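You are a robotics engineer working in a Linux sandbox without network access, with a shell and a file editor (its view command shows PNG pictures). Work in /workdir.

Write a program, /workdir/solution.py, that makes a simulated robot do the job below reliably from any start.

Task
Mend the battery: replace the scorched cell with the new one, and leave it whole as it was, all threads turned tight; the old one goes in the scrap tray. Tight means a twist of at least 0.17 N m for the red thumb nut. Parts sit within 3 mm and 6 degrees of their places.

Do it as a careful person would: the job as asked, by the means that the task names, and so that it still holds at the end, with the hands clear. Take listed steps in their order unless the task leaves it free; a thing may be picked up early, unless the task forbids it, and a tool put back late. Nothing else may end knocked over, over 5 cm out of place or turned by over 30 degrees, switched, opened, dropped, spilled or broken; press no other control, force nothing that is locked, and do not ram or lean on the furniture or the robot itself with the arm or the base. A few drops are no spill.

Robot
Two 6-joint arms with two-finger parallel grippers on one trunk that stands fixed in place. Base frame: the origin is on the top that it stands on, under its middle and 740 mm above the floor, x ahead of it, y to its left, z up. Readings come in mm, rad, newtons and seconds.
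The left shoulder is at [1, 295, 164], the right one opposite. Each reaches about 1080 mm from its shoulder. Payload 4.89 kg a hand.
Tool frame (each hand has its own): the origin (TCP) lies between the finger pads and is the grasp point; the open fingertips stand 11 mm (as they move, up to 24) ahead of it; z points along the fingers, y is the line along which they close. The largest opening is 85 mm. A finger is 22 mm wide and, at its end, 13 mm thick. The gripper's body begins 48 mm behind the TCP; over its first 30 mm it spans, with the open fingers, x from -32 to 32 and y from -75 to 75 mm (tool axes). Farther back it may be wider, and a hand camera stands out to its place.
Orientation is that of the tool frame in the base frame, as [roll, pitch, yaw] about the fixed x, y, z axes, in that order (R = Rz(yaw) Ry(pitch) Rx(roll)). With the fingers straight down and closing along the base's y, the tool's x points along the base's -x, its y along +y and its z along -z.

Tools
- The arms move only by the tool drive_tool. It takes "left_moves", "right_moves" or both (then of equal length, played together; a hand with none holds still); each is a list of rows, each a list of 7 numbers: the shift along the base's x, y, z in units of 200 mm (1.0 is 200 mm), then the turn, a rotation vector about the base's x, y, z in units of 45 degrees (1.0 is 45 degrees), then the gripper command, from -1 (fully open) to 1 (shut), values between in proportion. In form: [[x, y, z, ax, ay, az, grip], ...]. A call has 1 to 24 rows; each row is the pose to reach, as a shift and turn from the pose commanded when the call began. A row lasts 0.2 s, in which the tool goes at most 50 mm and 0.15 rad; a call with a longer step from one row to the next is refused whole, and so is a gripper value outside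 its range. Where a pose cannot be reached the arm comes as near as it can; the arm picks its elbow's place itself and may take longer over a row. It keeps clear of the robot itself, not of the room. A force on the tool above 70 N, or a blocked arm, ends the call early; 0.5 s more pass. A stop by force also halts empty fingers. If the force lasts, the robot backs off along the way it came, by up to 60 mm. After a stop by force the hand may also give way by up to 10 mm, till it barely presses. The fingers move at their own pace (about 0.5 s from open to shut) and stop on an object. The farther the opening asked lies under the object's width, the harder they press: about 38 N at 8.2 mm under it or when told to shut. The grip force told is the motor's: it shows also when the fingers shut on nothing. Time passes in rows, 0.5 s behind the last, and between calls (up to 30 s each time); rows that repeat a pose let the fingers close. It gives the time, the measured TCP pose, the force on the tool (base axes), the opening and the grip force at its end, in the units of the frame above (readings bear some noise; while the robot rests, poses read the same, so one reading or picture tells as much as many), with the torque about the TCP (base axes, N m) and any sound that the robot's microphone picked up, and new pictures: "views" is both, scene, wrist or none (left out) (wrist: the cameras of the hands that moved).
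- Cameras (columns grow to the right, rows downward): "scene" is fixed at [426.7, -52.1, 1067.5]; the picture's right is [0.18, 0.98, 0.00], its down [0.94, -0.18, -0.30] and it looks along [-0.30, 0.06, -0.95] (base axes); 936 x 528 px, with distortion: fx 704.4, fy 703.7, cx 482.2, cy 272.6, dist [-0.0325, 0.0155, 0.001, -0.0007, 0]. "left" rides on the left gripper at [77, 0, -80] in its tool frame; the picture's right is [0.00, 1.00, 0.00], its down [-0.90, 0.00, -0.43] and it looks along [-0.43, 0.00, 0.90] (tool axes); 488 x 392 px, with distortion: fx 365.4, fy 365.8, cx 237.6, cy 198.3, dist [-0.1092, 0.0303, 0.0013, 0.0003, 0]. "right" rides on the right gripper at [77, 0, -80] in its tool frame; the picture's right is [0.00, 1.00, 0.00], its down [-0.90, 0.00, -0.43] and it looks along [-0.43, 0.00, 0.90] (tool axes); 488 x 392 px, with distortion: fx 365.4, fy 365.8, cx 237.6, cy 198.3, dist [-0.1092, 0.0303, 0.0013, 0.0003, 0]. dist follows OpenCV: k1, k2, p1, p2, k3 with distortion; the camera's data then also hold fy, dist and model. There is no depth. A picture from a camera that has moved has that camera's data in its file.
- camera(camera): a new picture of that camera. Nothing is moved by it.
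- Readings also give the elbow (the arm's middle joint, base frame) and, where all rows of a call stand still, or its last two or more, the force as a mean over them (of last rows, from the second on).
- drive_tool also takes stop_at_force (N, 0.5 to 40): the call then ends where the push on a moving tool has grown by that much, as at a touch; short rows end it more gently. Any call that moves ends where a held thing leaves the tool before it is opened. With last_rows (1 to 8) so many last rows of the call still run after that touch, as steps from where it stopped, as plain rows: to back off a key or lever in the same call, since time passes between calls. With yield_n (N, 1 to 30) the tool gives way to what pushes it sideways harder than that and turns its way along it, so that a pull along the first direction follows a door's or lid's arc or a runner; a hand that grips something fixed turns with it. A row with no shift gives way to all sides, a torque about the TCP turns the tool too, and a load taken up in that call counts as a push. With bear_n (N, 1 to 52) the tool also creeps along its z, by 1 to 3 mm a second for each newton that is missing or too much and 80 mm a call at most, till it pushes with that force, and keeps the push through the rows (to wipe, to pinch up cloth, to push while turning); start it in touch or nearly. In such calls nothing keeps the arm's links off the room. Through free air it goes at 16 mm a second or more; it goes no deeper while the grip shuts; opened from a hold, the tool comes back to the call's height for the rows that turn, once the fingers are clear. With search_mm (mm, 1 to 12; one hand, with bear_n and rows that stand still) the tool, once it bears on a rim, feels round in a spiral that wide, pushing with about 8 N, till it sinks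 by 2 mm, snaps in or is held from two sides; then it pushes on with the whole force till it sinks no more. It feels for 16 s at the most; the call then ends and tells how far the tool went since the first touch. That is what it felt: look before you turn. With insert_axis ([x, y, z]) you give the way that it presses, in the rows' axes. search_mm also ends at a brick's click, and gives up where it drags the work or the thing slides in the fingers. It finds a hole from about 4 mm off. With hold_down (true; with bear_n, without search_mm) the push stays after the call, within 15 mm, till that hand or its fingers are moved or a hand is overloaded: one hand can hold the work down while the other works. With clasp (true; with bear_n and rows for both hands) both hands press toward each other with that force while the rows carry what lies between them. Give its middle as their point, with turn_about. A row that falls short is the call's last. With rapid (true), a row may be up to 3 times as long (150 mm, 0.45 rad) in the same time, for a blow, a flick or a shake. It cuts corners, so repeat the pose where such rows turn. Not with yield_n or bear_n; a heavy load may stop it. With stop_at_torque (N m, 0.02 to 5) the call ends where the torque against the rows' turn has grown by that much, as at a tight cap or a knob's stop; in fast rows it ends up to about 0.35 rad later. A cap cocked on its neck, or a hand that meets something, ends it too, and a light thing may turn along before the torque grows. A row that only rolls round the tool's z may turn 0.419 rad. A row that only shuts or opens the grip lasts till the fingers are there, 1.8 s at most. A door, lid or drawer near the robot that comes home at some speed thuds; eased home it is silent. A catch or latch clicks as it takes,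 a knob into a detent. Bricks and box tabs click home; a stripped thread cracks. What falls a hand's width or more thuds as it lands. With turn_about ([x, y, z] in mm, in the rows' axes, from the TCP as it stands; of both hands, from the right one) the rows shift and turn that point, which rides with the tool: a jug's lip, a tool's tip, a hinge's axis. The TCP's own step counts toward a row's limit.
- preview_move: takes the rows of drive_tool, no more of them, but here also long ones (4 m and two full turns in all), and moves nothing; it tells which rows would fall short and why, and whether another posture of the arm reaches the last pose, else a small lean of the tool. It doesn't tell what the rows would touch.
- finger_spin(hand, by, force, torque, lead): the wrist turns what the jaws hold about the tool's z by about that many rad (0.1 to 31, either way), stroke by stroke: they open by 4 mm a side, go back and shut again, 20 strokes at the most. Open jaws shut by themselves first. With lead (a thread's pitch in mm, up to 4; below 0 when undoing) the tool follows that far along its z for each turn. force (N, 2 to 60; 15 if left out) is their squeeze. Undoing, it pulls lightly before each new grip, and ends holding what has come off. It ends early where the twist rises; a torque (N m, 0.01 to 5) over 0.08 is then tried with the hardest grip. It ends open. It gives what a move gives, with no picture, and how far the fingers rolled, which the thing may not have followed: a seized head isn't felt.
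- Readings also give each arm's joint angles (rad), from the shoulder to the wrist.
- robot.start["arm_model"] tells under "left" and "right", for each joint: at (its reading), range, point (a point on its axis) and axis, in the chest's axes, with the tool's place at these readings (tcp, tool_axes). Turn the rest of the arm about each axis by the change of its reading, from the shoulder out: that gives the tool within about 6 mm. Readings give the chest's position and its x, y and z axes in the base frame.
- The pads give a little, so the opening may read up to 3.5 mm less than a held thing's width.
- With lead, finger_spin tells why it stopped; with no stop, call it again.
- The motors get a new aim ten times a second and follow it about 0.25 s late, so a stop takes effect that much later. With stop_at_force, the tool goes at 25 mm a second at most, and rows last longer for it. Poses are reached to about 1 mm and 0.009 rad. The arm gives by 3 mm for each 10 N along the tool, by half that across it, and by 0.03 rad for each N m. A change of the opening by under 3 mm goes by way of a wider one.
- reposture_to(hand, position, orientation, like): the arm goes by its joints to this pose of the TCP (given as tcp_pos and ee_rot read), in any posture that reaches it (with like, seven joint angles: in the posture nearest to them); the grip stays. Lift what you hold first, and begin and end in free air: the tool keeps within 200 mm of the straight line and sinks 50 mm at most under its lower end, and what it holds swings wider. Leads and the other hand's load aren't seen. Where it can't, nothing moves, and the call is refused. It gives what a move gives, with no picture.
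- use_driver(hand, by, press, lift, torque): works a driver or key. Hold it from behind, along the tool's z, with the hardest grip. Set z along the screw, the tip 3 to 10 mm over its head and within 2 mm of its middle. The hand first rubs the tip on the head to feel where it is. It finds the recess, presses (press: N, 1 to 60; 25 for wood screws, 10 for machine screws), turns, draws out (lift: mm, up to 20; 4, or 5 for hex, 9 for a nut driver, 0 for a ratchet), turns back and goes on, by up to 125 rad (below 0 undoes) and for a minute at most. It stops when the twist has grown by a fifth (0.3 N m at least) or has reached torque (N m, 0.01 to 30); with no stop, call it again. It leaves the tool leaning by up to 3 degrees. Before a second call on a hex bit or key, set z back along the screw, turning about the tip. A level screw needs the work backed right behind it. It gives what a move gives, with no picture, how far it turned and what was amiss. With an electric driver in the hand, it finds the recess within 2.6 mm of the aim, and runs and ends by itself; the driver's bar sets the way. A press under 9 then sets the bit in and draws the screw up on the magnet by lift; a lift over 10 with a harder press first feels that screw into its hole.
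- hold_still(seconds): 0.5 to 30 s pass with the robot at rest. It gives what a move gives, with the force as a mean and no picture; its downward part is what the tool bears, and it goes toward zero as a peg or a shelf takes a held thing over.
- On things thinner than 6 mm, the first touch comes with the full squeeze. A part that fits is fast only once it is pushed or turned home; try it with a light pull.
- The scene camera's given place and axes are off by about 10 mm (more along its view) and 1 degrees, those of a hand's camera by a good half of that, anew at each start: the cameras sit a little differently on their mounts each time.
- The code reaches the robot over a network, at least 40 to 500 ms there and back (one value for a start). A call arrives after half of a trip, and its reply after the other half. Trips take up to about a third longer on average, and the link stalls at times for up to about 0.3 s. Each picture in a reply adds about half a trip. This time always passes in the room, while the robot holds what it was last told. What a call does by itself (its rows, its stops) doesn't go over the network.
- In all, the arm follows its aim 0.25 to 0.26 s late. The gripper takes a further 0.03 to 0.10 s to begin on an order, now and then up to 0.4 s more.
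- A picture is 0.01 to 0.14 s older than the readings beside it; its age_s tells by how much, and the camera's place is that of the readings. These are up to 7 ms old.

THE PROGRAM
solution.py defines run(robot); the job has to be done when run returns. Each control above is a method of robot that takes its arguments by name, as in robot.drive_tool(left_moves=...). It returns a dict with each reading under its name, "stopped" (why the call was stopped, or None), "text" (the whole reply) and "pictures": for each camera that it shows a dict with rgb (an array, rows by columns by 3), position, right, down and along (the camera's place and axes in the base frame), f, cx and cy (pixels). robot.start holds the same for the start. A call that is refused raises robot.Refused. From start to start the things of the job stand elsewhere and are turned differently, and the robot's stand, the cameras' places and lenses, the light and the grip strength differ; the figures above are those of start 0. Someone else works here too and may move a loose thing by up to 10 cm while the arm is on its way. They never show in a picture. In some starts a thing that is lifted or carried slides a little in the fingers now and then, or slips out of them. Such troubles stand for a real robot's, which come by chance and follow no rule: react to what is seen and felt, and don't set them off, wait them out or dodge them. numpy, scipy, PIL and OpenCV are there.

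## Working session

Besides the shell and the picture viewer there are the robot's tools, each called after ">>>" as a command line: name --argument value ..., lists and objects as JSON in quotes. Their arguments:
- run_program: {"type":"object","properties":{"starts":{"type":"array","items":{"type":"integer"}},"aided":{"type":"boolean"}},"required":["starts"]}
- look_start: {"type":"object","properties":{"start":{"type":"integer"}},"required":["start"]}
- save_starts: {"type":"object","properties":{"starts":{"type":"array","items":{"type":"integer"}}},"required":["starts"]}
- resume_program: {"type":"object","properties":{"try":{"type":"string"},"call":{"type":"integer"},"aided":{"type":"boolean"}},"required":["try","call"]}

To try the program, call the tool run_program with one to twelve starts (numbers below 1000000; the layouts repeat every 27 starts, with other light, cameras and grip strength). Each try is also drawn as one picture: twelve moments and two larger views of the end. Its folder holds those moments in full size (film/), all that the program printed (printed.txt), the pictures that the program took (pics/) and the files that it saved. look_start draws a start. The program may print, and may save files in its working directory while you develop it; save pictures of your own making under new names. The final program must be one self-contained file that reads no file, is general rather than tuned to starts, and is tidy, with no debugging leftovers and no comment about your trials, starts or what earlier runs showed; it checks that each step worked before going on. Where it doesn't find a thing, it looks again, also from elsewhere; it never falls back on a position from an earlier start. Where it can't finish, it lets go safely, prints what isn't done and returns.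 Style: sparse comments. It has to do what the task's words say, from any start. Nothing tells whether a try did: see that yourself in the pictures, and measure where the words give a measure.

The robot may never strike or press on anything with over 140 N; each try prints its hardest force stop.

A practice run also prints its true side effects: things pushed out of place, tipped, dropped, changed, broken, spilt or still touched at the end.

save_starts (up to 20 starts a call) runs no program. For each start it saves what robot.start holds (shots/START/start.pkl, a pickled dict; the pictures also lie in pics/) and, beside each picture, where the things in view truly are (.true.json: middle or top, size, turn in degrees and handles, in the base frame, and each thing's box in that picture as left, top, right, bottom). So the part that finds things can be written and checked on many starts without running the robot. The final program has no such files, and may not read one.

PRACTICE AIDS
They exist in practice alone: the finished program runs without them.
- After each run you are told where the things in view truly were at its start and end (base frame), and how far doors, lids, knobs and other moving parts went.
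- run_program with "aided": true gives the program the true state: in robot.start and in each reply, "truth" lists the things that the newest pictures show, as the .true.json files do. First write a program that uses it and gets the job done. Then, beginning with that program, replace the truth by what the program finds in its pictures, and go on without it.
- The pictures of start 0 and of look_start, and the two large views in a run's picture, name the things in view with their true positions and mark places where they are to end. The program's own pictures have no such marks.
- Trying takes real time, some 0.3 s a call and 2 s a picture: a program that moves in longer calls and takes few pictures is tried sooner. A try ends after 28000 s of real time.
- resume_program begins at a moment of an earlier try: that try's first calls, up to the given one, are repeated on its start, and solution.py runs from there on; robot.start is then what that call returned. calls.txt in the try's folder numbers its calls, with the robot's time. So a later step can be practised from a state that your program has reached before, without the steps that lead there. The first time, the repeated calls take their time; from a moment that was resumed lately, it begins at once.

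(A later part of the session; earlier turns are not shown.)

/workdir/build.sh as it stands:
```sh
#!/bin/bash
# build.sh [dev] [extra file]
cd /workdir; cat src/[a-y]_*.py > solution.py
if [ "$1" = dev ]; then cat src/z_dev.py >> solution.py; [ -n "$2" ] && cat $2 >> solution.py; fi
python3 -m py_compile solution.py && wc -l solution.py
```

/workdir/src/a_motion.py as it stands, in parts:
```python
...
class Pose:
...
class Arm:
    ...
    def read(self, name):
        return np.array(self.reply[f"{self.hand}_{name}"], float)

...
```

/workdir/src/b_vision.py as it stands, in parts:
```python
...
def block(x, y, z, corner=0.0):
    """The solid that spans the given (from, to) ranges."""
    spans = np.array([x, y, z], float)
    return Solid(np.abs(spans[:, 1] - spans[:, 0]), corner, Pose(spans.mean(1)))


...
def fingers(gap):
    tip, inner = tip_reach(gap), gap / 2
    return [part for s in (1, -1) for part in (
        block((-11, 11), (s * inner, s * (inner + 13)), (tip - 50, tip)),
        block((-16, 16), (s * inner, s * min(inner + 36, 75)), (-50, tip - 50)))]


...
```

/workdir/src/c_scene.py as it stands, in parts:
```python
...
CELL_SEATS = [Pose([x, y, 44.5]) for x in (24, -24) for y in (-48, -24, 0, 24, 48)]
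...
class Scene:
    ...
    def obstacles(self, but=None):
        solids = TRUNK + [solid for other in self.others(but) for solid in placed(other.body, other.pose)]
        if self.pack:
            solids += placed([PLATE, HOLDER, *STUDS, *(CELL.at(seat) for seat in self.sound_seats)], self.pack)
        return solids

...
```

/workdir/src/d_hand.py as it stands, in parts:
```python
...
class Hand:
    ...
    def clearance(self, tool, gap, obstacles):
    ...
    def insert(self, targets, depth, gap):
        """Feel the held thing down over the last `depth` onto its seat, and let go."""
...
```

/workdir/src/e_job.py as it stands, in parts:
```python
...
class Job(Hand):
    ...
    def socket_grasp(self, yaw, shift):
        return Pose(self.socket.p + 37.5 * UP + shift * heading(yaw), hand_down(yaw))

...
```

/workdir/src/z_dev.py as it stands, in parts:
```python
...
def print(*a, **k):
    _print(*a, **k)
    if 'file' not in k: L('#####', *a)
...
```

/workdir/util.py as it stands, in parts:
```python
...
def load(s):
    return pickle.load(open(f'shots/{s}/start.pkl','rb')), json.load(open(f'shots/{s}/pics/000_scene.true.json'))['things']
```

```bash
cd /workdir && cat src/e_job.py; cat src/z_dev.py
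```

```text
STROKE = 76.0
RISE_PER_STROKE = STROKE / 360
THREAD_LENGTH = 6.2
NUT_GRIP_HEIGHT, NUT_OPEN, NUT_LIGHT_GRIP = 15.0, 32.5, 18.5
SOCKET_OPEN = 27.0
TIGHT_AIM, TIGHT_SURE, TIGHT = 0.24, 0.205, 0.17


def grasp_at(thing, point, r, depth):
    """The tool pose with the point `depth` ahead of the TCP, or less deep if the fingers would touch down."""
    tool = Pose(point - depth * r.apply(UP), r)
    floor = corners(placed(thing.solids, thing.pose))[:, 2].min() + 1.8
    short = floor - tool.to_world(corners(fingers(thing.width)[::2]))[:, 2].min()
    return tool.shifted(-tool.axis(2) * max(short, 0) / -tool.axis(2)[2])


class Job(Hand):
    def __init__(self, robot):
        super().__init__(robot)
        self.socket = self.socket_yaw = None
        self.socket_shift = 0.0

    def by_turn(self, poses):
        return sorted(poses, key=lambda pose: abs(hand_yaw(pose) - hand_yaw(self.arm.pose)) + abs(hand_yaw(pose) + 100))

    def end_grasps(self, thing, leans=(0,), shift=0.0):
        """Grasps on the upper end of a round thing that stands."""
        axis = thing.pose.axis(2) * np.sign(thing.pose.axis(2)[2])
        is_nut = thing in self.scene.nuts
        for lean in leans:
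            point = thing.pose.p + axis * (0 if is_nut else 20)
            depth = NUT_GRIP_HEIGHT if is_nut else 17.5 - lean / 6
            turns = {(yaw, side * lean) for yaw in YAWS for side in (1, -1)}
            grasps = [grasp_at(thing, point, swing(UP, axis) * hand_down(yaw, tilt, yaw), depth) for yaw, tilt in turns]
            yield from self.by_turn(grasp.shifted(grasp.axis(0) * shift) for grasp in grasps)

    def side_grasps(self, thing, leans):
        """Grasps across a round thing that lies, leaning toward its upper end."""
        toward = bearing(thing.pose.axis(2))
        alongs = (-2,) if thing in self.scene.nuts else (0, -10, 10)
        for lean, along, side in itertools.product(leans, alongs, (180, 0)):
            grasp = grasp_at(thing, thing.pose.p + along * thing.pose.axis(2), hand_down(toward + side, lean, toward), 12)
            if -272 < hand_yaw(grasp) < 25:
                yield grasp
                if not lean:
                    yield grasp.shifted(UP * 5)

    def handle_grasps(self):
        lid = self.scene.lid
        yaw = self.across_pack() - self.scene.pack.yaw
        return [lid.pose * Pose([0, 0, 30.5], hand_down(yaw + turn)) for turn in (0, 180)]

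    def across_pack(self):
        """The hand's yaw at which the fingers close along the pack's x."""
        return (self.scene.pack.yaw + 90 + 200) % 180 - 200

    def pick_anyhow(self, thing):
        if abs(thing.pose.axis(2)[2]) > 0.85:
            grasps = list(self.end_grasps(thing, (0, 20, 35, 50)))
        else:
            grasps = list(self.side_grasps(thing, (0, 20, -20, 40, -40)))
        if not self.pick(thing, grasps):
            self.shift_left()
            raise Trouble(f"the {thing.name} is out of reach")

    def restage(self, thing):
        """One step toward having a round thing upright at a handy place."""
        rise = thing.pose.axis(2)[2]
        if rise < 0.85:
            tipping = self.end_grasps(thing, (45,)) if rise < -0.85 else self.side_grasps(thing, (45, 35, 55))
            if self.pick(thing, list(tipping)):
                r = tip_over(-90, bearing(-self.arm.pose.axis(2))) * thing.pose.r
                axis = r.apply(UP)
                return self.set_down(swing(axis, UP if axis[2] > 0.5 else axis * FLAT) * r)
        self.pick_anyhow(thing)
        if abs(rise) < 0.85:
            return self.set_down(swing(thing.pose.axis(2), heading(30)) * thing.pose.r, (0, -30, 30, -60, 60))
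        self.set_down(thing.pose.r)

    def make_handy(self, thing):
        for _ in range(5):
            self.find(thing)
            near_left = np.linalg.norm(thing.pose.p - self.left.base) < 340
            if thing.upright and not near_left and self.choose(
                    self.end_grasps(thing, shift=self.socket_shift), thing.width + 9, thing)[0]:
                return
            self.restage(thing)
        raise Trouble(f"the {thing.name} could not be stood upright")

    def take_upright(self, thing, shift=0.0):
        self.make_handy(thing)
        if not self.pick(thing, list(self.end_grasps(thing, shift=shift))):
            raise Trouble(f"the {thing.name} is out of reach")

    def strokes(self, direction, grip, rise):
        """Twice: open, roll back, grip and turn. The stroke is short, to keep off the lid's handle."""
        pose, steps = self.arm.pose, []
        for _ in range(2):
            steps += [(pose.spun(-direction * STROKE * f), NUT_OPEN) for f in (0, 0.3, 0.6, 0.9, 1)]
            steps.append((steps[-1][0], grip))
            pose = pose.shifted(UP * rise)
            steps += [(pose.spun(-direction * STROKE * f), grip) for f in (0.75, 0.5, 0.25, 0, 0)]
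        self.arm.play(steps)

    def nut_grasp(self, seat, height, direction):
        """The hand's pose on a nut at the end of a stroke."""
        return Pose(seat.p + UP * (height + NUT_GRIP_HEIGHT), hand_down(self.across_pack() + direction * STROKE / 2))

    def unscrew(self, nut, seat):
        height = float(np.clip(nut.pose.p[2] - seat.p[2], 0, THREAD_LENGTH))
        if not self.reach_round(nut, [self.nut_grasp(seat, height, 1)], [NUT_OPEN]):
            raise Trouble("the nut is out of reach")
        for _ in range(9):
            for _ in range(4):
                rise = RISE_PER_STROKE * (height < THREAD_LENGTH)
                self.strokes(1, SHUT, rise)
                height += 2 * rise
            if abs(self.arm.gap - nut.width) > 4:
                break
            if self.draw_up(nut, Pose([0, 0, NUT_GRIP_HEIGHT], FLIP), 16):
                return
        self.arm.set_gap(NUT_OPEN)
        raise Trouble("the nut does not come off")

    def run_down(self, seat):
        """Turn the nut on with a light grip till it bears. Gives the number of strokes."""
        self.arm.move(self.arm.pose.spun(-STROKE))
        for count in range(2, 40, 2):
            above = self.arm.pose.p[2] - seat.p[2] - NUT_GRIP_HEIGHT
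            self.strokes(-1, NUT_LIGHT_GRIP, -RISE_PER_STROKE * (above > 0))
            if self.arm.read("wrist_torque")[2] > 0.05 and self.arm.twist(4) > 0.075:
                break
        self.arm.set_gap(NUT_OPEN)
        return count

    def tighten(self, nut, seat):
        start, twist = self.nut_grasp(seat, 0, 1), 0.0
        for _ in range(5):
            self.arm.move(start)
            self.arm.settle(start)
            self.grip(nut)
            self.arm.move(self.arm.pose.spun(-STROKE), turn_step=3.0, stop_at_torque=TIGHT_AIM)
            twist = self.arm.twist(8)
            self.arm.set_gap(NUT_OPEN)
            if twist > TIGHT_SURE:
                break
        if twist < TIGHT:
            raise Trouble("the nut does not become tight")
        print(f"Nut turned to {twist:.2f} N m.")

    def is_on(self, thing, seat, height):
        offset = thing.pose.p - seat.p
        return np.linalg.norm(offset * FLAT) < 3.5 and abs(offset[2]) < height and thing.pose.axis(2)[2] > 0.97

    def survey(self, again):
        scene, views = self.scene, []
        self.park_left(LEFT_AHEAD)
        scene.lid.pose = scene.pack = None
        for lookout in LOOKOUTS[::-1] if again else LOOKOUTS:
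            if (len(views) < 2 or not scene.lid.pose) and self.travel([lookout]):
                views.append(self.look())
                sighting = scene.sight(scene.lid, views[-1])
                scene.lid.pose = scene.lid.pose or (sighting and sighting[1])
        if not scene.lid.pose:
            raise Trouble("the pack was not found")
        for yaw in (0, -70, -140):
            if self.travel([Pose(scene.lid.pose.p + UP * rise, hand_down(yaw)) for rise in (95, 140)]):
                views.append(self.look())
        scene.calibrate(self.eye, views)
        for thing in (scene.tray, scene.stand, scene.new):
            sightings = [sighting for view in views if (sighting := scene.sight(thing, view))]
            thing.pose = max(sightings, key=lambda sighting: sighting[0])[1] if sightings else None
        for view in views:
            scene.note_bare(view)
        for spot in scene.free_spots(scene.lid, scene.lid.pose.r, scene.pack.p, self.arm.base)[:1]:
            scene.kept_for_lid = placed(scene.lid.solids, spot)

    def get_new_cell_ready(self, again):
        self.make_handy(self.scene.new)

    def take_nut_off(self, index, again):
        nut, seat = self.scene.nuts[index], self.scene.pack * NUT_SEATS[index]
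        if again:
            self.find(nut)
        if self.is_on(nut, seat, 12):
            self.unscrew(nut, seat)
        elif self.scene.over_pack(nut.pose.p, 10):
            self.pick_anyhow(nut)
        else:
            return
        self.set_down()

    def take_lid_off(self, again):
        lid = self.scene.lid
        if again:
            self.find(lid)
            if not self.scene.over_pack(lid.pose.p, 75):
                return
        if not self.pick(lid, self.handle_grasps(), rise=28):
            raise Trouble("the lid's handle is out of reach")
        self.set_down(self.scene.pack.r, (0, 90, -90))

    def inspect_cells(self, again):
        scene, views = self.scene, []
        for yaw in (-30, -120) if again else (-90, 0):
            if self.travel([Pose(scene.pack.p + UP * z, hand_down(yaw)) for z in (160, 200)]):
                views.append(self.look())
        if not views:
            raise Trouble("the cells cannot be seen")
        self.socket = scene.pack * scene.pick_out_scorched(views)
        obstacles = scene.obstacles(scene.old)

        def merit(choice):
            room = self.clearance(self.socket_grasp(*choice), SOCKET_OPEN, obstacles)
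            return min(room, 3) - 0.1 * abs(choice[1]) - 0.005 * abs(choice[0] + 100)

        self.socket_yaw, self.socket_shift = max(itertools.product(range(-250, 1, 5), (0, -2, 2, -4, 4)), key=merit)

    def socket_grasp(self, yaw, shift):
        return Pose(self.socket.p + 37.5 * UP + shift * heading(yaw), hand_down(yaw))

    def in_tray(self):
        return self.scene.tray.solids[0].at(self.scene.tray.pose).distance([self.scene.old.pose.p * FLAT + 10 * UP])[0] < -5

    def tray_spots(self):
        """Poses of the held cell in the tray: in the middle if the arm can, else off it or leaning."""
        old, tray, now = self.scene.old, self.scene.tray, self.arm.pose * self.hold
        lies = abs(now.axis(2)[2]) < 0.85
        spins = [bearing(tray.pose.axis(1)) - bearing(now.axis(2)) + turn for turn in (0, 180)] if lies else [
            yaw - hand_yaw(self.arm.pose) for yaw in (-90, -30, -150)]
        offsets = sorted(itertools.product((0, -20, 20), (0, -20, 20)), key=lambda xy: abs(xy[0]) + abs(xy[1]))
        for lean, offset, spin in itertools.product((0, 12, 24), offsets[:5] if lies else offsets, spins):
            r = tip_over(lean, bearing(HUB - tray.pose.p) + 35) * about_z(spin) * now.r
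            yield Pose(tray.pose.to_world([*offset, 0]) * FLAT + UP * (4 + old.rest_height(r)), r)

    def scrap_old_cell(self, again):
        old, tray = self.scene.old, self.scene.tray
        self.travel([Pose(HUB + 200 * UP, hand_down(-45))])
        self.park_left(LEFT_OUT)
        self.find(tray)
        if again and not (old.pose and self.is_on(old, self.socket, 3)):
            try:
                self.find(old)
            except Trouble:
                old.pose = self.socket
        if self.in_tray():
            return
        if self.is_on(old, self.socket, 10):
            old.pose = self.socket
            grasp = self.socket_grasp(self.socket_yaw, self.socket_shift)
            if not self.pick(old, [grasp], [SOCKET_OPEN], rise=24, confirm=False):
                raise Trouble("the scorched cell is out of reach")
        else:
            self.pick_anyhow(old)
        goal = self.carry_over(self.tray_spots(), old.width + 12)
        self.confirm(tray)
        self.lower(goal, old.width + 12)
        if self.measure(old) and not self.in_tray():
            raise Trouble("the scorched cell is not in the tray")

    def socket_is_filled(self):
        if not self.travel([Pose(self.socket.p + UP * 105, hand_down(yaw)) for yaw in (0, -30, -60, -90)]):
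            raise Trouble("the socket cannot be seen")
        view = self.look()
        green, ring = view.share("green", [CELL_TOP.at(self.socket)]), view.share("red", [CELL_RING.at(self.socket)])
        return green > 0.25 and (ring > 0.25) == self.scene.plus_up

    def put_new_cell_in(self, again):
        new = self.scene.new
        if not (again and self.socket_is_filled()):
            self.take_upright(new, self.socket_shift)
            self.insert([self.standing(self.socket, self.socket_yaw)], 16, SOCKET_OPEN)
            if not self.socket_is_filled():
                raise Trouble("the new cell does not sit in its socket")
        new.pose = self.socket

    def put_lid_on(self, again):
        lid, seat = self.scene.lid, self.scene.pack * LID_SEAT
        self.find(lid)
        if not self.lid_is_on():
            if not self.pick(lid, self.handle_grasps(), rise=28 if self.scene.over_pack(lid.pose.p) else 8):
                self.shift_left()
                raise Trouble("the lid's handle is out of reach")
            self.insert([seat], 24, lid.width + 16)
            if not (self.measure(lid) and self.lid_is_on()):
                raise Trouble("the lid does not sit on the pack")

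    def lid_is_on(self):
        lid = self.scene.lid
        return self.is_on(lid, self.scene.pack * LID_SEAT, 2.5) and lid.pose.axis(0) @ self.scene.pack.axis(0) > 0.99

    def seat_of(self, index):
        return self.scene.pack * NUT_SEATS[index]

    def put_nut_on(self, index, again):
        nut, seat = self.scene.nuts[index], self.seat_of(index)
        if again:
            self.find(nut)
            if self.is_on(nut, seat, 2):
                return self.retighten(index, False)
            if self.is_on(nut, seat, 12):
                self.unscrew(nut, seat)
                self.set_down()
        self.take_upright(nut)
        on_thread = seat.shifted(UP * THREAD_LENGTH)
        self.insert([self.standing(on_thread, self.across_pack() + STROKE / 2)], 11, NUT_OPEN)
        count = self.run_down(seat)
        if count * RISE_PER_STROKE < THREAD_LENGTH - 1 and not (self.measure(nut) and self.is_on(nut, seat, 2)):
            raise Trouble("the nut jams before it is down")
        self.retighten(index, False)

    def retighten(self, index, again):
        nut, seat = self.scene.nuts[index], self.seat_of(index)
        nut.pose = seat
        if np.linalg.norm(self.arm.pose.p - seat.p) > 25 and not self.reach_round(
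                nut, [self.nut_grasp(seat, 0, 1)], [NUT_OPEN], confirm=False):
            raise Trouble("the nut is out of reach")
        self.tighten(nut, seat)

    def withdraw(self, again):
        if not self.travel([Pose(HUB + [40, -60, 300], hand_down(-90))]):
            raise Trouble("the hand cannot withdraw")

    def steps(self):
        partial = functools.partial
        return [("find the pack", self.survey),
                ("get the new cell ready", self.get_new_cell_ready),
                ("take the first nut off", partial(self.take_nut_off, 0)),
                ("take the second nut off", partial(self.take_nut_off, 1)),
                ("take the lid off", self.take_lid_off),
                ("find the scorched cell", self.inspect_cells),
                ("put the scorched cell in the scrap tray", self.scrap_old_cell),
                ("put the new cell in", self.put_new_cell_in),
                ("put the lid on", self.put_lid_on),
                ("screw the first nut tight", partial(self.put_nut_on, 0)),
                ("screw the second nut tight", partial(self.put_nut_on, 1)),
                ("check the first nut again", partial(self.retighten, 0)),
                ("withdraw the hand", self.withdraw)]

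    def attempt(self, step):
        for count in range(6):
            try:
                if count:
                    self.recover()
                return step(count > 0)
            except Trouble as trouble:
                print(f"Trouble: {trouble}.")
        raise GiveUp("the step failed again and again")

    def let_go(self):
        self.arm.calls = 0
        for action in (self.recover, functools.partial(self.withdraw, False)):
            try:
                action()
            except (Trouble, GiveUp) as trouble:
                print(f"Trouble: {trouble}.")


def run(robot):
    job = Job(robot)
    steps = job.steps()
    for index, (name, step) in enumerate(steps):
        try:
            job.attempt(step)
        except GiveUp as reason:
            job.let_go()
            print(f"Stopped, as {reason}. Not done: {'; '.join(name for name, _ in steps[index:])}.")
            return
        print(f"Done: {name}.")


# ---------------------------------------------------------------- dev hooks
import pickle, time
np.set_printoptions(precision=1, suppress=True, linewidth=200)
_log = open('log.txt', 'w'); _meta = []; _state = {'truth': [], 'n': 0, 't': 0, 't0': None}
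def L(*a): print('%6.1f' % _state['t'], *a, file=_log, flush=True)
def _ps(p): return 'None' if p is None else '%s z%s yaw %.0f' % (p.p, np.array2string(p.axis(2), precision=2), p.yaw)
def _truth(name):
    key = {'nut': 'nut', 'lid': 'lid', 'new cell': 'new', 'scorched cell': 'scorched', 'scrap tray': 'tray'}.get(name, '??')
    return [(t.get('centre') or t.get('top'), t.get('yaw'), t.get('tilt')) for t in _state['truth'] if key in t['name'] and 'goal' not in t['name']]
_call = Arm.call
def call(self, name, **args):
    r = _call(self, name, **args); _state['n'] += 1; _state['t'] = r.get('time_s', _state['t'])
    if _state['t0'] is None: _state['t0'] = _state['t']
    if r.get('truth') is not None and name == 'camera': _state['truth'] = r['truth']
    opts = {k: v for k, v in args.items() if 'moves' not in k}
    if name == 'preview_move':
        if 'fall short' in r['text']: L(_state['n'], 'preview', r['text'][:200].replace('\n', ' '))
    else:
        known = ('left_', 'right_', 'chest', 'time_s', 'right joints', 'left joints', 'stopped in', 'Picture', 'picture')
        extra = [x[:160] for x in r['text'].split('\n') if x and not x.startswith(known)]
        L(_state['n'], self.hand[0], name[:5], opts or '', self.pose.p, 'yaw %.0f' % hand_yaw(self.pose), 'lean %.1f' % np.degrees(np.linalg.norm(lean_and_yaw(self.pose.r)[:3])),
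          'gap %.1f' % self.gap, 'F', self.read('contact_force'), 'Tz %.2f' % self.read('wrist_torque')[2], (r['stopped'] or '')[:260], *(extra if name != 'camera' else []))
    if name == 'camera':
        p = {k: v for k, v in r['pictures']['right'].items() if k != 'rgb'}
        p.update(n=_state['n'], tcp=self.read('tcp_pos'), rot=self.read('ee_rot'), gap=self.gap, truth=r.get('truth')); _meta.append(p)
        pickle.dump(_meta, open('meta.pkl', 'wb'))
    if _state['t'] - _state['t0'] > DEV_TIME: raise SystemExit('dev time budget')
    return r
Arm.call = call
def _wrap(cls, name, fmt):
    f = getattr(cls, name)
    def g(self, *a, **k):
        r = f(self, *a, **k); L('   >', name, fmt(self, r, *a, **k)); return r
    setattr(cls, name, g)
_wrap(Scene, 'sight', lambda s, r, th, *a, **k: (th.name, r and ('%.2f' % r[0], _ps(r[1]))))
_wrap(Scene, 'locate', lambda s, r, th, *a: (th.name, r, _ps(th.pose), 'TRUE', _truth(th.name)))
_wrap(Scene, 'refit', lambda s, r, th, v, *a, **k: (th.name, _ps(r), 'was', _ps(th.pose), 'tool-d', r and str(v.tool.to_local(r.p) - v.tool.to_local(th.pose.p)), 'TRUE', _truth(th.name)))
_wrap(Scene, 'calibrate', lambda s, r, eye, v: (_ps(s.pack), str(eye.mount.p), _truth('lid')))
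_wrap(Job, 'inspect_cells', lambda s, r, a: (_ps(s.socket), s.socket_yaw, s.socket_shift, s.scene.plus_up))
_wrap(Job, 'socket_is_filled', lambda s, r: r)
_wrap(Job, 'run_down', lambda s, r, a: r)
_print = print
def print(*a, **k):
    _print(*a, **k)
    if 'file' not in k: L('#####', *a)
_attempt = Job.attempt
def attempt(self, step):
    r = _attempt(self, step)
    pickle.dump({k: v for k, v in self.__dict__.items() if k not in ('arm', 'left')}, open('state_%d.pkl' % _state['n'], 'wb')) if False else None
    return r
Job.attempt = attempt
DEV_TIME = 1200
```

```bash
cd /workdir && python3 - <<'E'
import re
s=open('src/b_vision.py').read()
s=s.replace("""        block((-11, 11), (s * inner, s * (inner + 13)), (tip - 50, tip)),
        block((-16, 16), (s * inner, s * min(inner + 36, 75)), (-50, tip - 50)))]""","""        block((-11, 11), (s * inner, s * (inner + 13)), (tip - 38, tip)),
        block((-19.5, 19.5), (s * inner, s * min(inner + 30, 75)), (-50, tip - 38)))]""")
open('src/b_vision.py','w').write(s)
E
cat dev.py; ./build.sh dev; cat > /tmp/c.py <<'E'
import sys; sys.path.insert(0,'/workdir')
from dev import *
import pickle
class R: start=pickle.load(open('/workdir/shots/0/start.pkl','rb'))
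j=Job(R); sc=j.scene; sc.pack=Pose([130,-80,0]); sc.sound_seats=[s for s in CELL_SEATS if not np.allclose(s.p[:2],[24,48])]
j.socket=sc.pack*Pose([24,48,44.5]); ob=sc.obstacles()
for sh in (-2,-4,-5):
  print(sh,[ (y,round(j.clearance(j.socket_grasp(y,sh),27,ob),1)) for y in range(-145,-105,5)])
E
python3 /tmp/c.py
```

```text
import pickle, numpy as np, cv2, time, glob
from PIL import Image
np.set_printoptions(linewidth=200,suppress=True,precision=2)
G={}
for f in sorted(glob.glob('/workdir/src/[a-y]_*.py')): exec(compile(open(f).read(),f,'exec'),G)
globals().update({k:v for k,v in G.items() if not k.startswith('__')})
def views(s,run='013'):
    out,T=pickle.load(open(f'/workdir/runs/{run}_start{s}/data.pkl','rb')); eye=None; V={}
    for p in out:
        if p['cam']!='right': continue
        tool=Pose(p['tcp'],Rot.from_euler('xyz',p['rot'])); eye=eye or Eye(p,tool)
        v=View(eye,p,tool,p['gap']); v.pic=p; V[p['tag']]=v
    return eye,V,T
def draw(v,solids=(),pats=(),k=2):
    im=cv2.cvtColor(np.dstack([(v.hue+20*(v.saturation-.5))%360,v.saturation,v.value]),cv2.COLOR_HSV2RGB); im=np.clip(im*255*1.3,0,255).astype(np.uint8)
    im[~v.open]=im[~v.open]//2+np.uint8([0,0,50])
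    im=cv2.resize(im,None,fx=k,fy=k,interpolation=cv2.INTER_LINEAR)
    for s in solids:
        h=cv2.convexHull(np.round(((v.project(s.corners)+0.5)*k-0.5)*8).astype(np.int32)); cv2.polylines(im,[h],True,(0,255,255),1,cv2.LINE_AA,3)
    for p in pats:
        for x,y in p.edge: cv2.circle(im,(int((x+.5)*k),int((y+.5)*k)),1,(255,255,0),-1)
    return im
def sheet(ims,cols,out='/workdir/v/t.png',sc=1):
    while len(ims)%cols: ims.append(np.zeros_like(ims[0]))
    im=np.vstack([np.hstack(ims[i:i+cols]) for i in range(0,len(ims),cols)])
    if sc!=1: im=cv2.resize(im,None,fx=sc,fy=sc,interpolation=cv2.INTER_AREA)
    Image.fromarray(im).save(out)
1391 solution.py
-2 [(-145, np.float64(-4.1)), (-140, np.float64(-2.6)), (-135, np.float64(-1.0)), (-130, np.float64(0.4)), (-125, np.float64(0.2)), (-120, np.float64(-0.8)), (-115, np.float64(-2.8)), (-110, np.float64(-0.8))]
-4 [(-145, np.float64(-2.2)), (-140, np.float64(-0.6)), (-135, np.float64(1.0)), (-130, np.float64(2.4)), (-125, np.float64(2.1)), (-120, np.float64(0.8)), (-115, np.float64(-1.1)), (-110, np.float64(-1.7))]
-5 [(-145, np.float64(-1.2)), (-140, np.float64(0.4)), (-135, np.float64(2.0)), (-130, np.float64(3.4)), (-125, np.float64(3.0)), (-120, np.float64(1.7)), (-115, np.float64(-0.1)), (-110, np.float64(-1.2))]
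```

>>> run_program --starts '[1,0,7,6]' --aided true

```text
start 1: the program ran to its end; ended at 727 s after 397 calls; force stops 0; side effects: none; picture: runs/014_start1/film.png
truly, at the start (base frame, mm): green cell middle [154.0, -128.0, 45.0], turned 90.0 degrees; green cell middle [154.0, -104.0, 45.0], turned 90.0 degrees; green cell middle [154.0, -80.0, 45.0], turned 90.0 degrees; green cell middle [154.0, -56.0, 45.0], turned 90.0 degrees; new cell middle [247.0, -60.0, 33.0], turned -158.0 degrees; orange pack lid middle [130.0, -80.0, 91.0], turned 90.0 degrees; red thumb nut middle [130.0, -120.0, 92.0], turned 90.0 degrees; red thumb nut middle [130.0, -40.0, 92.0], turned 90.0 degrees; scorched cell middle [154.0, -32.0, 45.0], turned 90.0 degrees; scrap tray top [79.0, 183.0, 4.0], turned 108.0 degrees
truly, at the end (base frame, mm): green cell middle [154.0, -128.0, 45.0], turned 89.0 degrees; green cell middle [155.0, -103.0, 45.0], turned 90.0 degrees; green cell middle [155.0, -79.0, 45.0], turned 90.0 degrees; green cell middle [155.0, -55.0, 45.0], turned 91.0 degrees; new cell middle [247.0, -60.0, 33.0], turned -158.0 degrees; green cell middle [106.0, -128.0, 45.0], turned 88.0 degrees; green cell middle [106.0, -103.0, 45.0], turned 89.0 degrees; green cell middle [106.0, -79.0, 45.0], turned 90.0 degrees; green cell middle [106.0, -55.0, 45.0], turned 91.0 degrees; green cell middle [106.0, -31.0, 45.0], turned 92.0 degrees; orange pack lid middle [265.0, -189.0, 14.0], turned 90.0 degrees; red thumb nut middle [250.0, -7.0, 8.0], turned 18.0 degrees; red thumb nut middle [142.0, 77.0, 8.0], turned -14.0 degrees; scorched cell middle [80.0, 181.0, 37.0], turned 101.0 degrees; scrap tray top [79.0, 183.0, 4.0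], turned 108.0 degrees; cell holder middle [130.0, -79.0, 54.0], turned 90.0 degrees
Done: find the pack.
Done: get the new cell ready.
Done: take the first nut off.
Done: take the second nut off.
Done: take the lid off.
Done: find the scorched cell.
Trouble: the scorched cell is stuck.
Trouble: the scorched cell is not in the tray.
Trouble: the scorched cell is not in the tray.
Trouble: the scorched cell is not in the tray.
Trouble: the scorched cell is not in the tray.
Trouble: the scorched cell is not in the tray.
Stopped, as the step failed again and again. Not done: put the scorched cell in the scrap tray; put the new cell in; put the lid on; screw the first nut tight; screw the second nut tight; check the first nut again; withdraw the hand.

start 0: the program ran to its end; ended at 673 s after 476 calls; force stops 0; side effects: none; picture: runs/014_start0/film.png
truly, at the start (base frame, mm): green cell middle [154.0, -128.0, 45.0], turned 90.0 degrees; green cell middle [154.0, -104.0, 45.0], turned 90.0 degrees; green cell middle [154.0, -80.0, 45.0], turned 90.0 degrees; green cell middle [154.0, -56.0, 45.0], turned 90.0 degrees; new cell middle [157.0, -239.0, 33.0], turned -81.0 degrees; orange pack lid middle [130.0, -80.0, 91.0], turned 90.0 degrees; red thumb nut middle [130.0, -120.0, 92.0], turned 90.0 degrees; red thumb nut middle [130.0, -40.0, 92.0], turned 90.0 degrees; scorched cell middle [154.0, -32.0, 45.0], turned 90.0 degrees; scrap tray top [28.0, 147.0, 4.0], turned -79.0 degrees
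truly, at the end (base frame, mm): green cell middle [155.0, -129.0, 45.0], turned 89.0 degrees; green cell middle [155.0, -105.0, 45.0], turned 90.0 degrees; green cell middle [154.0, -80.0, 45.0], turned 90.0 degrees; green cell middle [154.0, -56.0, 45.0], turned 90.0 degrees; new cell middle [157.0, -239.0, 33.0], turned -81.0 degrees; green cell middle [106.0, -129.0, 45.0], turned 88.0 degrees; green cell middle [106.0, -105.0, 45.0], turned 90.0 degrees; green cell middle [106.0, -81.0, 45.0], turned 90.0 degrees; green cell middle [106.0, -56.0, 45.0], turned 91.0 degrees; green cell middle [106.0, -32.0, 45.0], turned 90.0 degrees; orange pack lid middle [260.0, -79.0, 14.0], turned 90.0 degrees; red thumb nut middle [251.0, -189.0, 8.0], turned 6.0 degrees; red thumb nut middle [136.0, 90.0, 8.0], turned 8.0 degrees; scorched cell middle [27.0, 166.0, 37.0], turned 9.0 degrees; scrap tray top [28.0, 147.0, 4.0], turned -79.0 degrees; cell holder middle [130.0, -80.0, 54.0], turned 90.0 degrees
Done: find the pack.
Done: get the new cell ready.
Done: take the first nut off.
Done: take the second nut off.
Trouble: the lid is stuck.
Done: take the lid off.
Done: find the scorched cell.
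Trouble: the scorched cell is not in the tray.
Trouble: the scorched cell is not in the tray.
Trouble: the scorched cell is not in the tray.
Trouble: the scorched cell is not in the tray.
Trouble: the scorched cell is not in the tray.
Trouble: the scorched cell is not in the tray.
Stopped, as the step failed again and again. Not done: put the scorched cell in the scrap tray; put the new cell in; put the lid on; screw the first nut tight; screw the second nut tight; check the first nut again; withdraw the hand.

start 7: the program ran to its end; ended at 957 s after 474 calls; force stops 0; side effects: none; picture: runs/014_start7/film.png
truly, at the start (base frame, mm): green cell middle [154.0, -128.0, 45.0], turned 90.0 degrees; green cell middle [154.0, -104.0, 45.0], turned 90.0 degrees; green cell middle [154.0, -80.0, 45.0], turned 90.0 degrees; green cell middle [154.0, -56.0, 45.0], turned 90.0 degrees; new cell middle [238.0, -108.0, 9.0], turned 86.0 degrees; green cell middle [106.0, -56.0, 45.0], turned 90.0 degrees; green cell middle [106.0, -32.0, 45.0], turned 90.0 degrees; orange pack lid middle [130.0, -80.0, 91.0], turned 90.0 degrees; red thumb nut middle [130.0, -120.0, 92.0], turned 90.0 degrees; red thumb nut middle [130.0, -40.0, 92.0], turned 90.0 degrees; scorched cell middle [154.0, -32.0, 45.0], turned 90.0 degrees; scrap tray top [106.0, 175.0, 4.0], turned 118.0 degrees
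truly, at the end (base frame, mm): green cell middle [154.0, -129.0, 45.0], turned 90.0 degrees; green cell middle [154.0, -105.0, 45.0], turned 90.0 degrees; green cell middle [154.0, -80.0, 45.0], turned 89.0 degrees; green cell middle [154.0, -56.0, 45.0], turned 89.0 degrees; new cell middle [280.0, 66.0, 33.0], turned 7.0 degrees; green cell middle [106.0, -129.0, 45.0], turned 89.0 degrees; green cell middle [106.0, -105.0, 45.0], turned 90.0 degrees; green cell middle [106.0, -80.0, 45.0], turned 90.0 degrees; green cell middle [106.0, -56.0, 45.0], turned 91.0 degrees; green cell middle [106.0, -32.0, 45.0], turned 90.0 degrees; orange pack lid middle [263.0, -201.0, 14.0], turned 90.0 degrees; red thumb nut middle [252.0, -59.0, 8.0], turned -105.0 degrees; red thumb nut middle [250.0, -3.0, 8.0], turned 49.0 degrees; scorched cell middle [108.0, 174.0, 37.0], turned 65.0 degrees; scrap tray top [106.0, 175.0, 4.0], turned 118.0 degrees; cell holder middle [130.0, -80.0, 54.0], turned 90.0 degrees
Done: find the pack.
Trouble: the new cell is stuck.
Done: get the new cell ready.
Done: take the first nut off.
Done: take the second nut off.
Done: take the lid off.
Done: find the scorched cell.
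Trouble: the scorched cell is not in the tray.
Trouble: the scorched cell is not in the tray.
Trouble: the scorched cell is not in the tray.
Trouble: the scorched cell is not in the tray.
Trouble: the scorched cell is not in the tray.
Trouble: the scorched cell is not in the tray.
Stopped, as the step failed again and again. Not done: put the scorched cell in the scrap tray; put the new cell in; put the lid on; screw the first nut tight; screw the second nut tight; check the first nut again; withdraw the hand.

start 6: the program ran to its end; ended at 130 s after 109 calls; force stops 0; side effects: none; picture: runs/014_start6/film.png
truly, at the start (base frame, mm): green cell middle [154.0, -28.0, 45.0], turned 90.0 degrees; green cell middle [154.0, -4.0, 45.0], turned 90.0 degrees; green cell middle [154.0, 20.0, 45.0], turned 90.0 degrees; green cell middle [154.0, 44.0, 45.0], turned 90.0 degrees; new cell middle [173.0, 284.0, 33.0], turned 153.0 degrees; orange pack lid middle [130.0, 20.0, 91.0], turned 90.0 degrees; red thumb nut middle [130.0, -20.0, 92.0], turned 90.0 degrees; red thumb nut middle [130.0, 60.0, 92.0], turned 90.0 degrees; scorched cell middle [154.0, 68.0, 45.0], turned 90.0 degrees; scrap tray top [11.0, 225.0, 4.0], turned 104.0 degrees; green sample tube middle [245.0, 563.0, 42.0], turned 90.0 degrees; purple sample tube middle [245.0, 619.0, 42.0], turned 90.0 degrees; red sample tube middle [245.0, 675.0, 42.0], turned 90.0 degrees
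truly, at the end (base frame, mm): green cell middle [154.0, -28.0, 45.0], turned 90.0 degrees; green cell middle [154.0, -4.0, 45.0], turned 90.0 degrees; green cell middle [154.0, 20.0, 45.0], turned 90.0 degrees; green cell middle [154.0, 44.0, 45.0], turned 90.0 degrees; new cell middle [97.0, 152.0, 9.0], turned 112.0 degrees; green cell middle [106.0, -28.0, 45.0], turned 90.0 degrees; orange pack lid middle [130.0, 20.0, 91.0], turned 90.0 degrees; red thumb nut middle [130.0, -20.0, 92.0], turned 90.0 degrees; red thumb nut middle [130.0, 60.0, 92.0], turned 90.0 degrees; scorched cell middle [154.0, 68.0, 45.0], turned 90.0 degrees; scrap tray top [11.0, 225.0, 4.0], turned 104.0 degrees; cell holder middle [130.0, 20.0, 54.0], turned 90.0 degrees
Done: find the pack.
Trouble: the fingers have lost their hold.
Trouble: a pose was not reached.
Trouble: a pose was not reached.
Trouble: a pose was not reached.
Trouble: a pose was not reached.
Trouble: a pose was not reached.
Trouble: a pose was not reached.
Stopped, as the step failed again and again. Not done: get the new cell ready; take the first nut off; take the second nut off; take the lid off; find the scorched cell; put the scorched cell in the scrap tray; put the new cell in; put the lid on; screw the first nut tight; screw the second nut tight; check the first nut again; withdraw the hand.
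```

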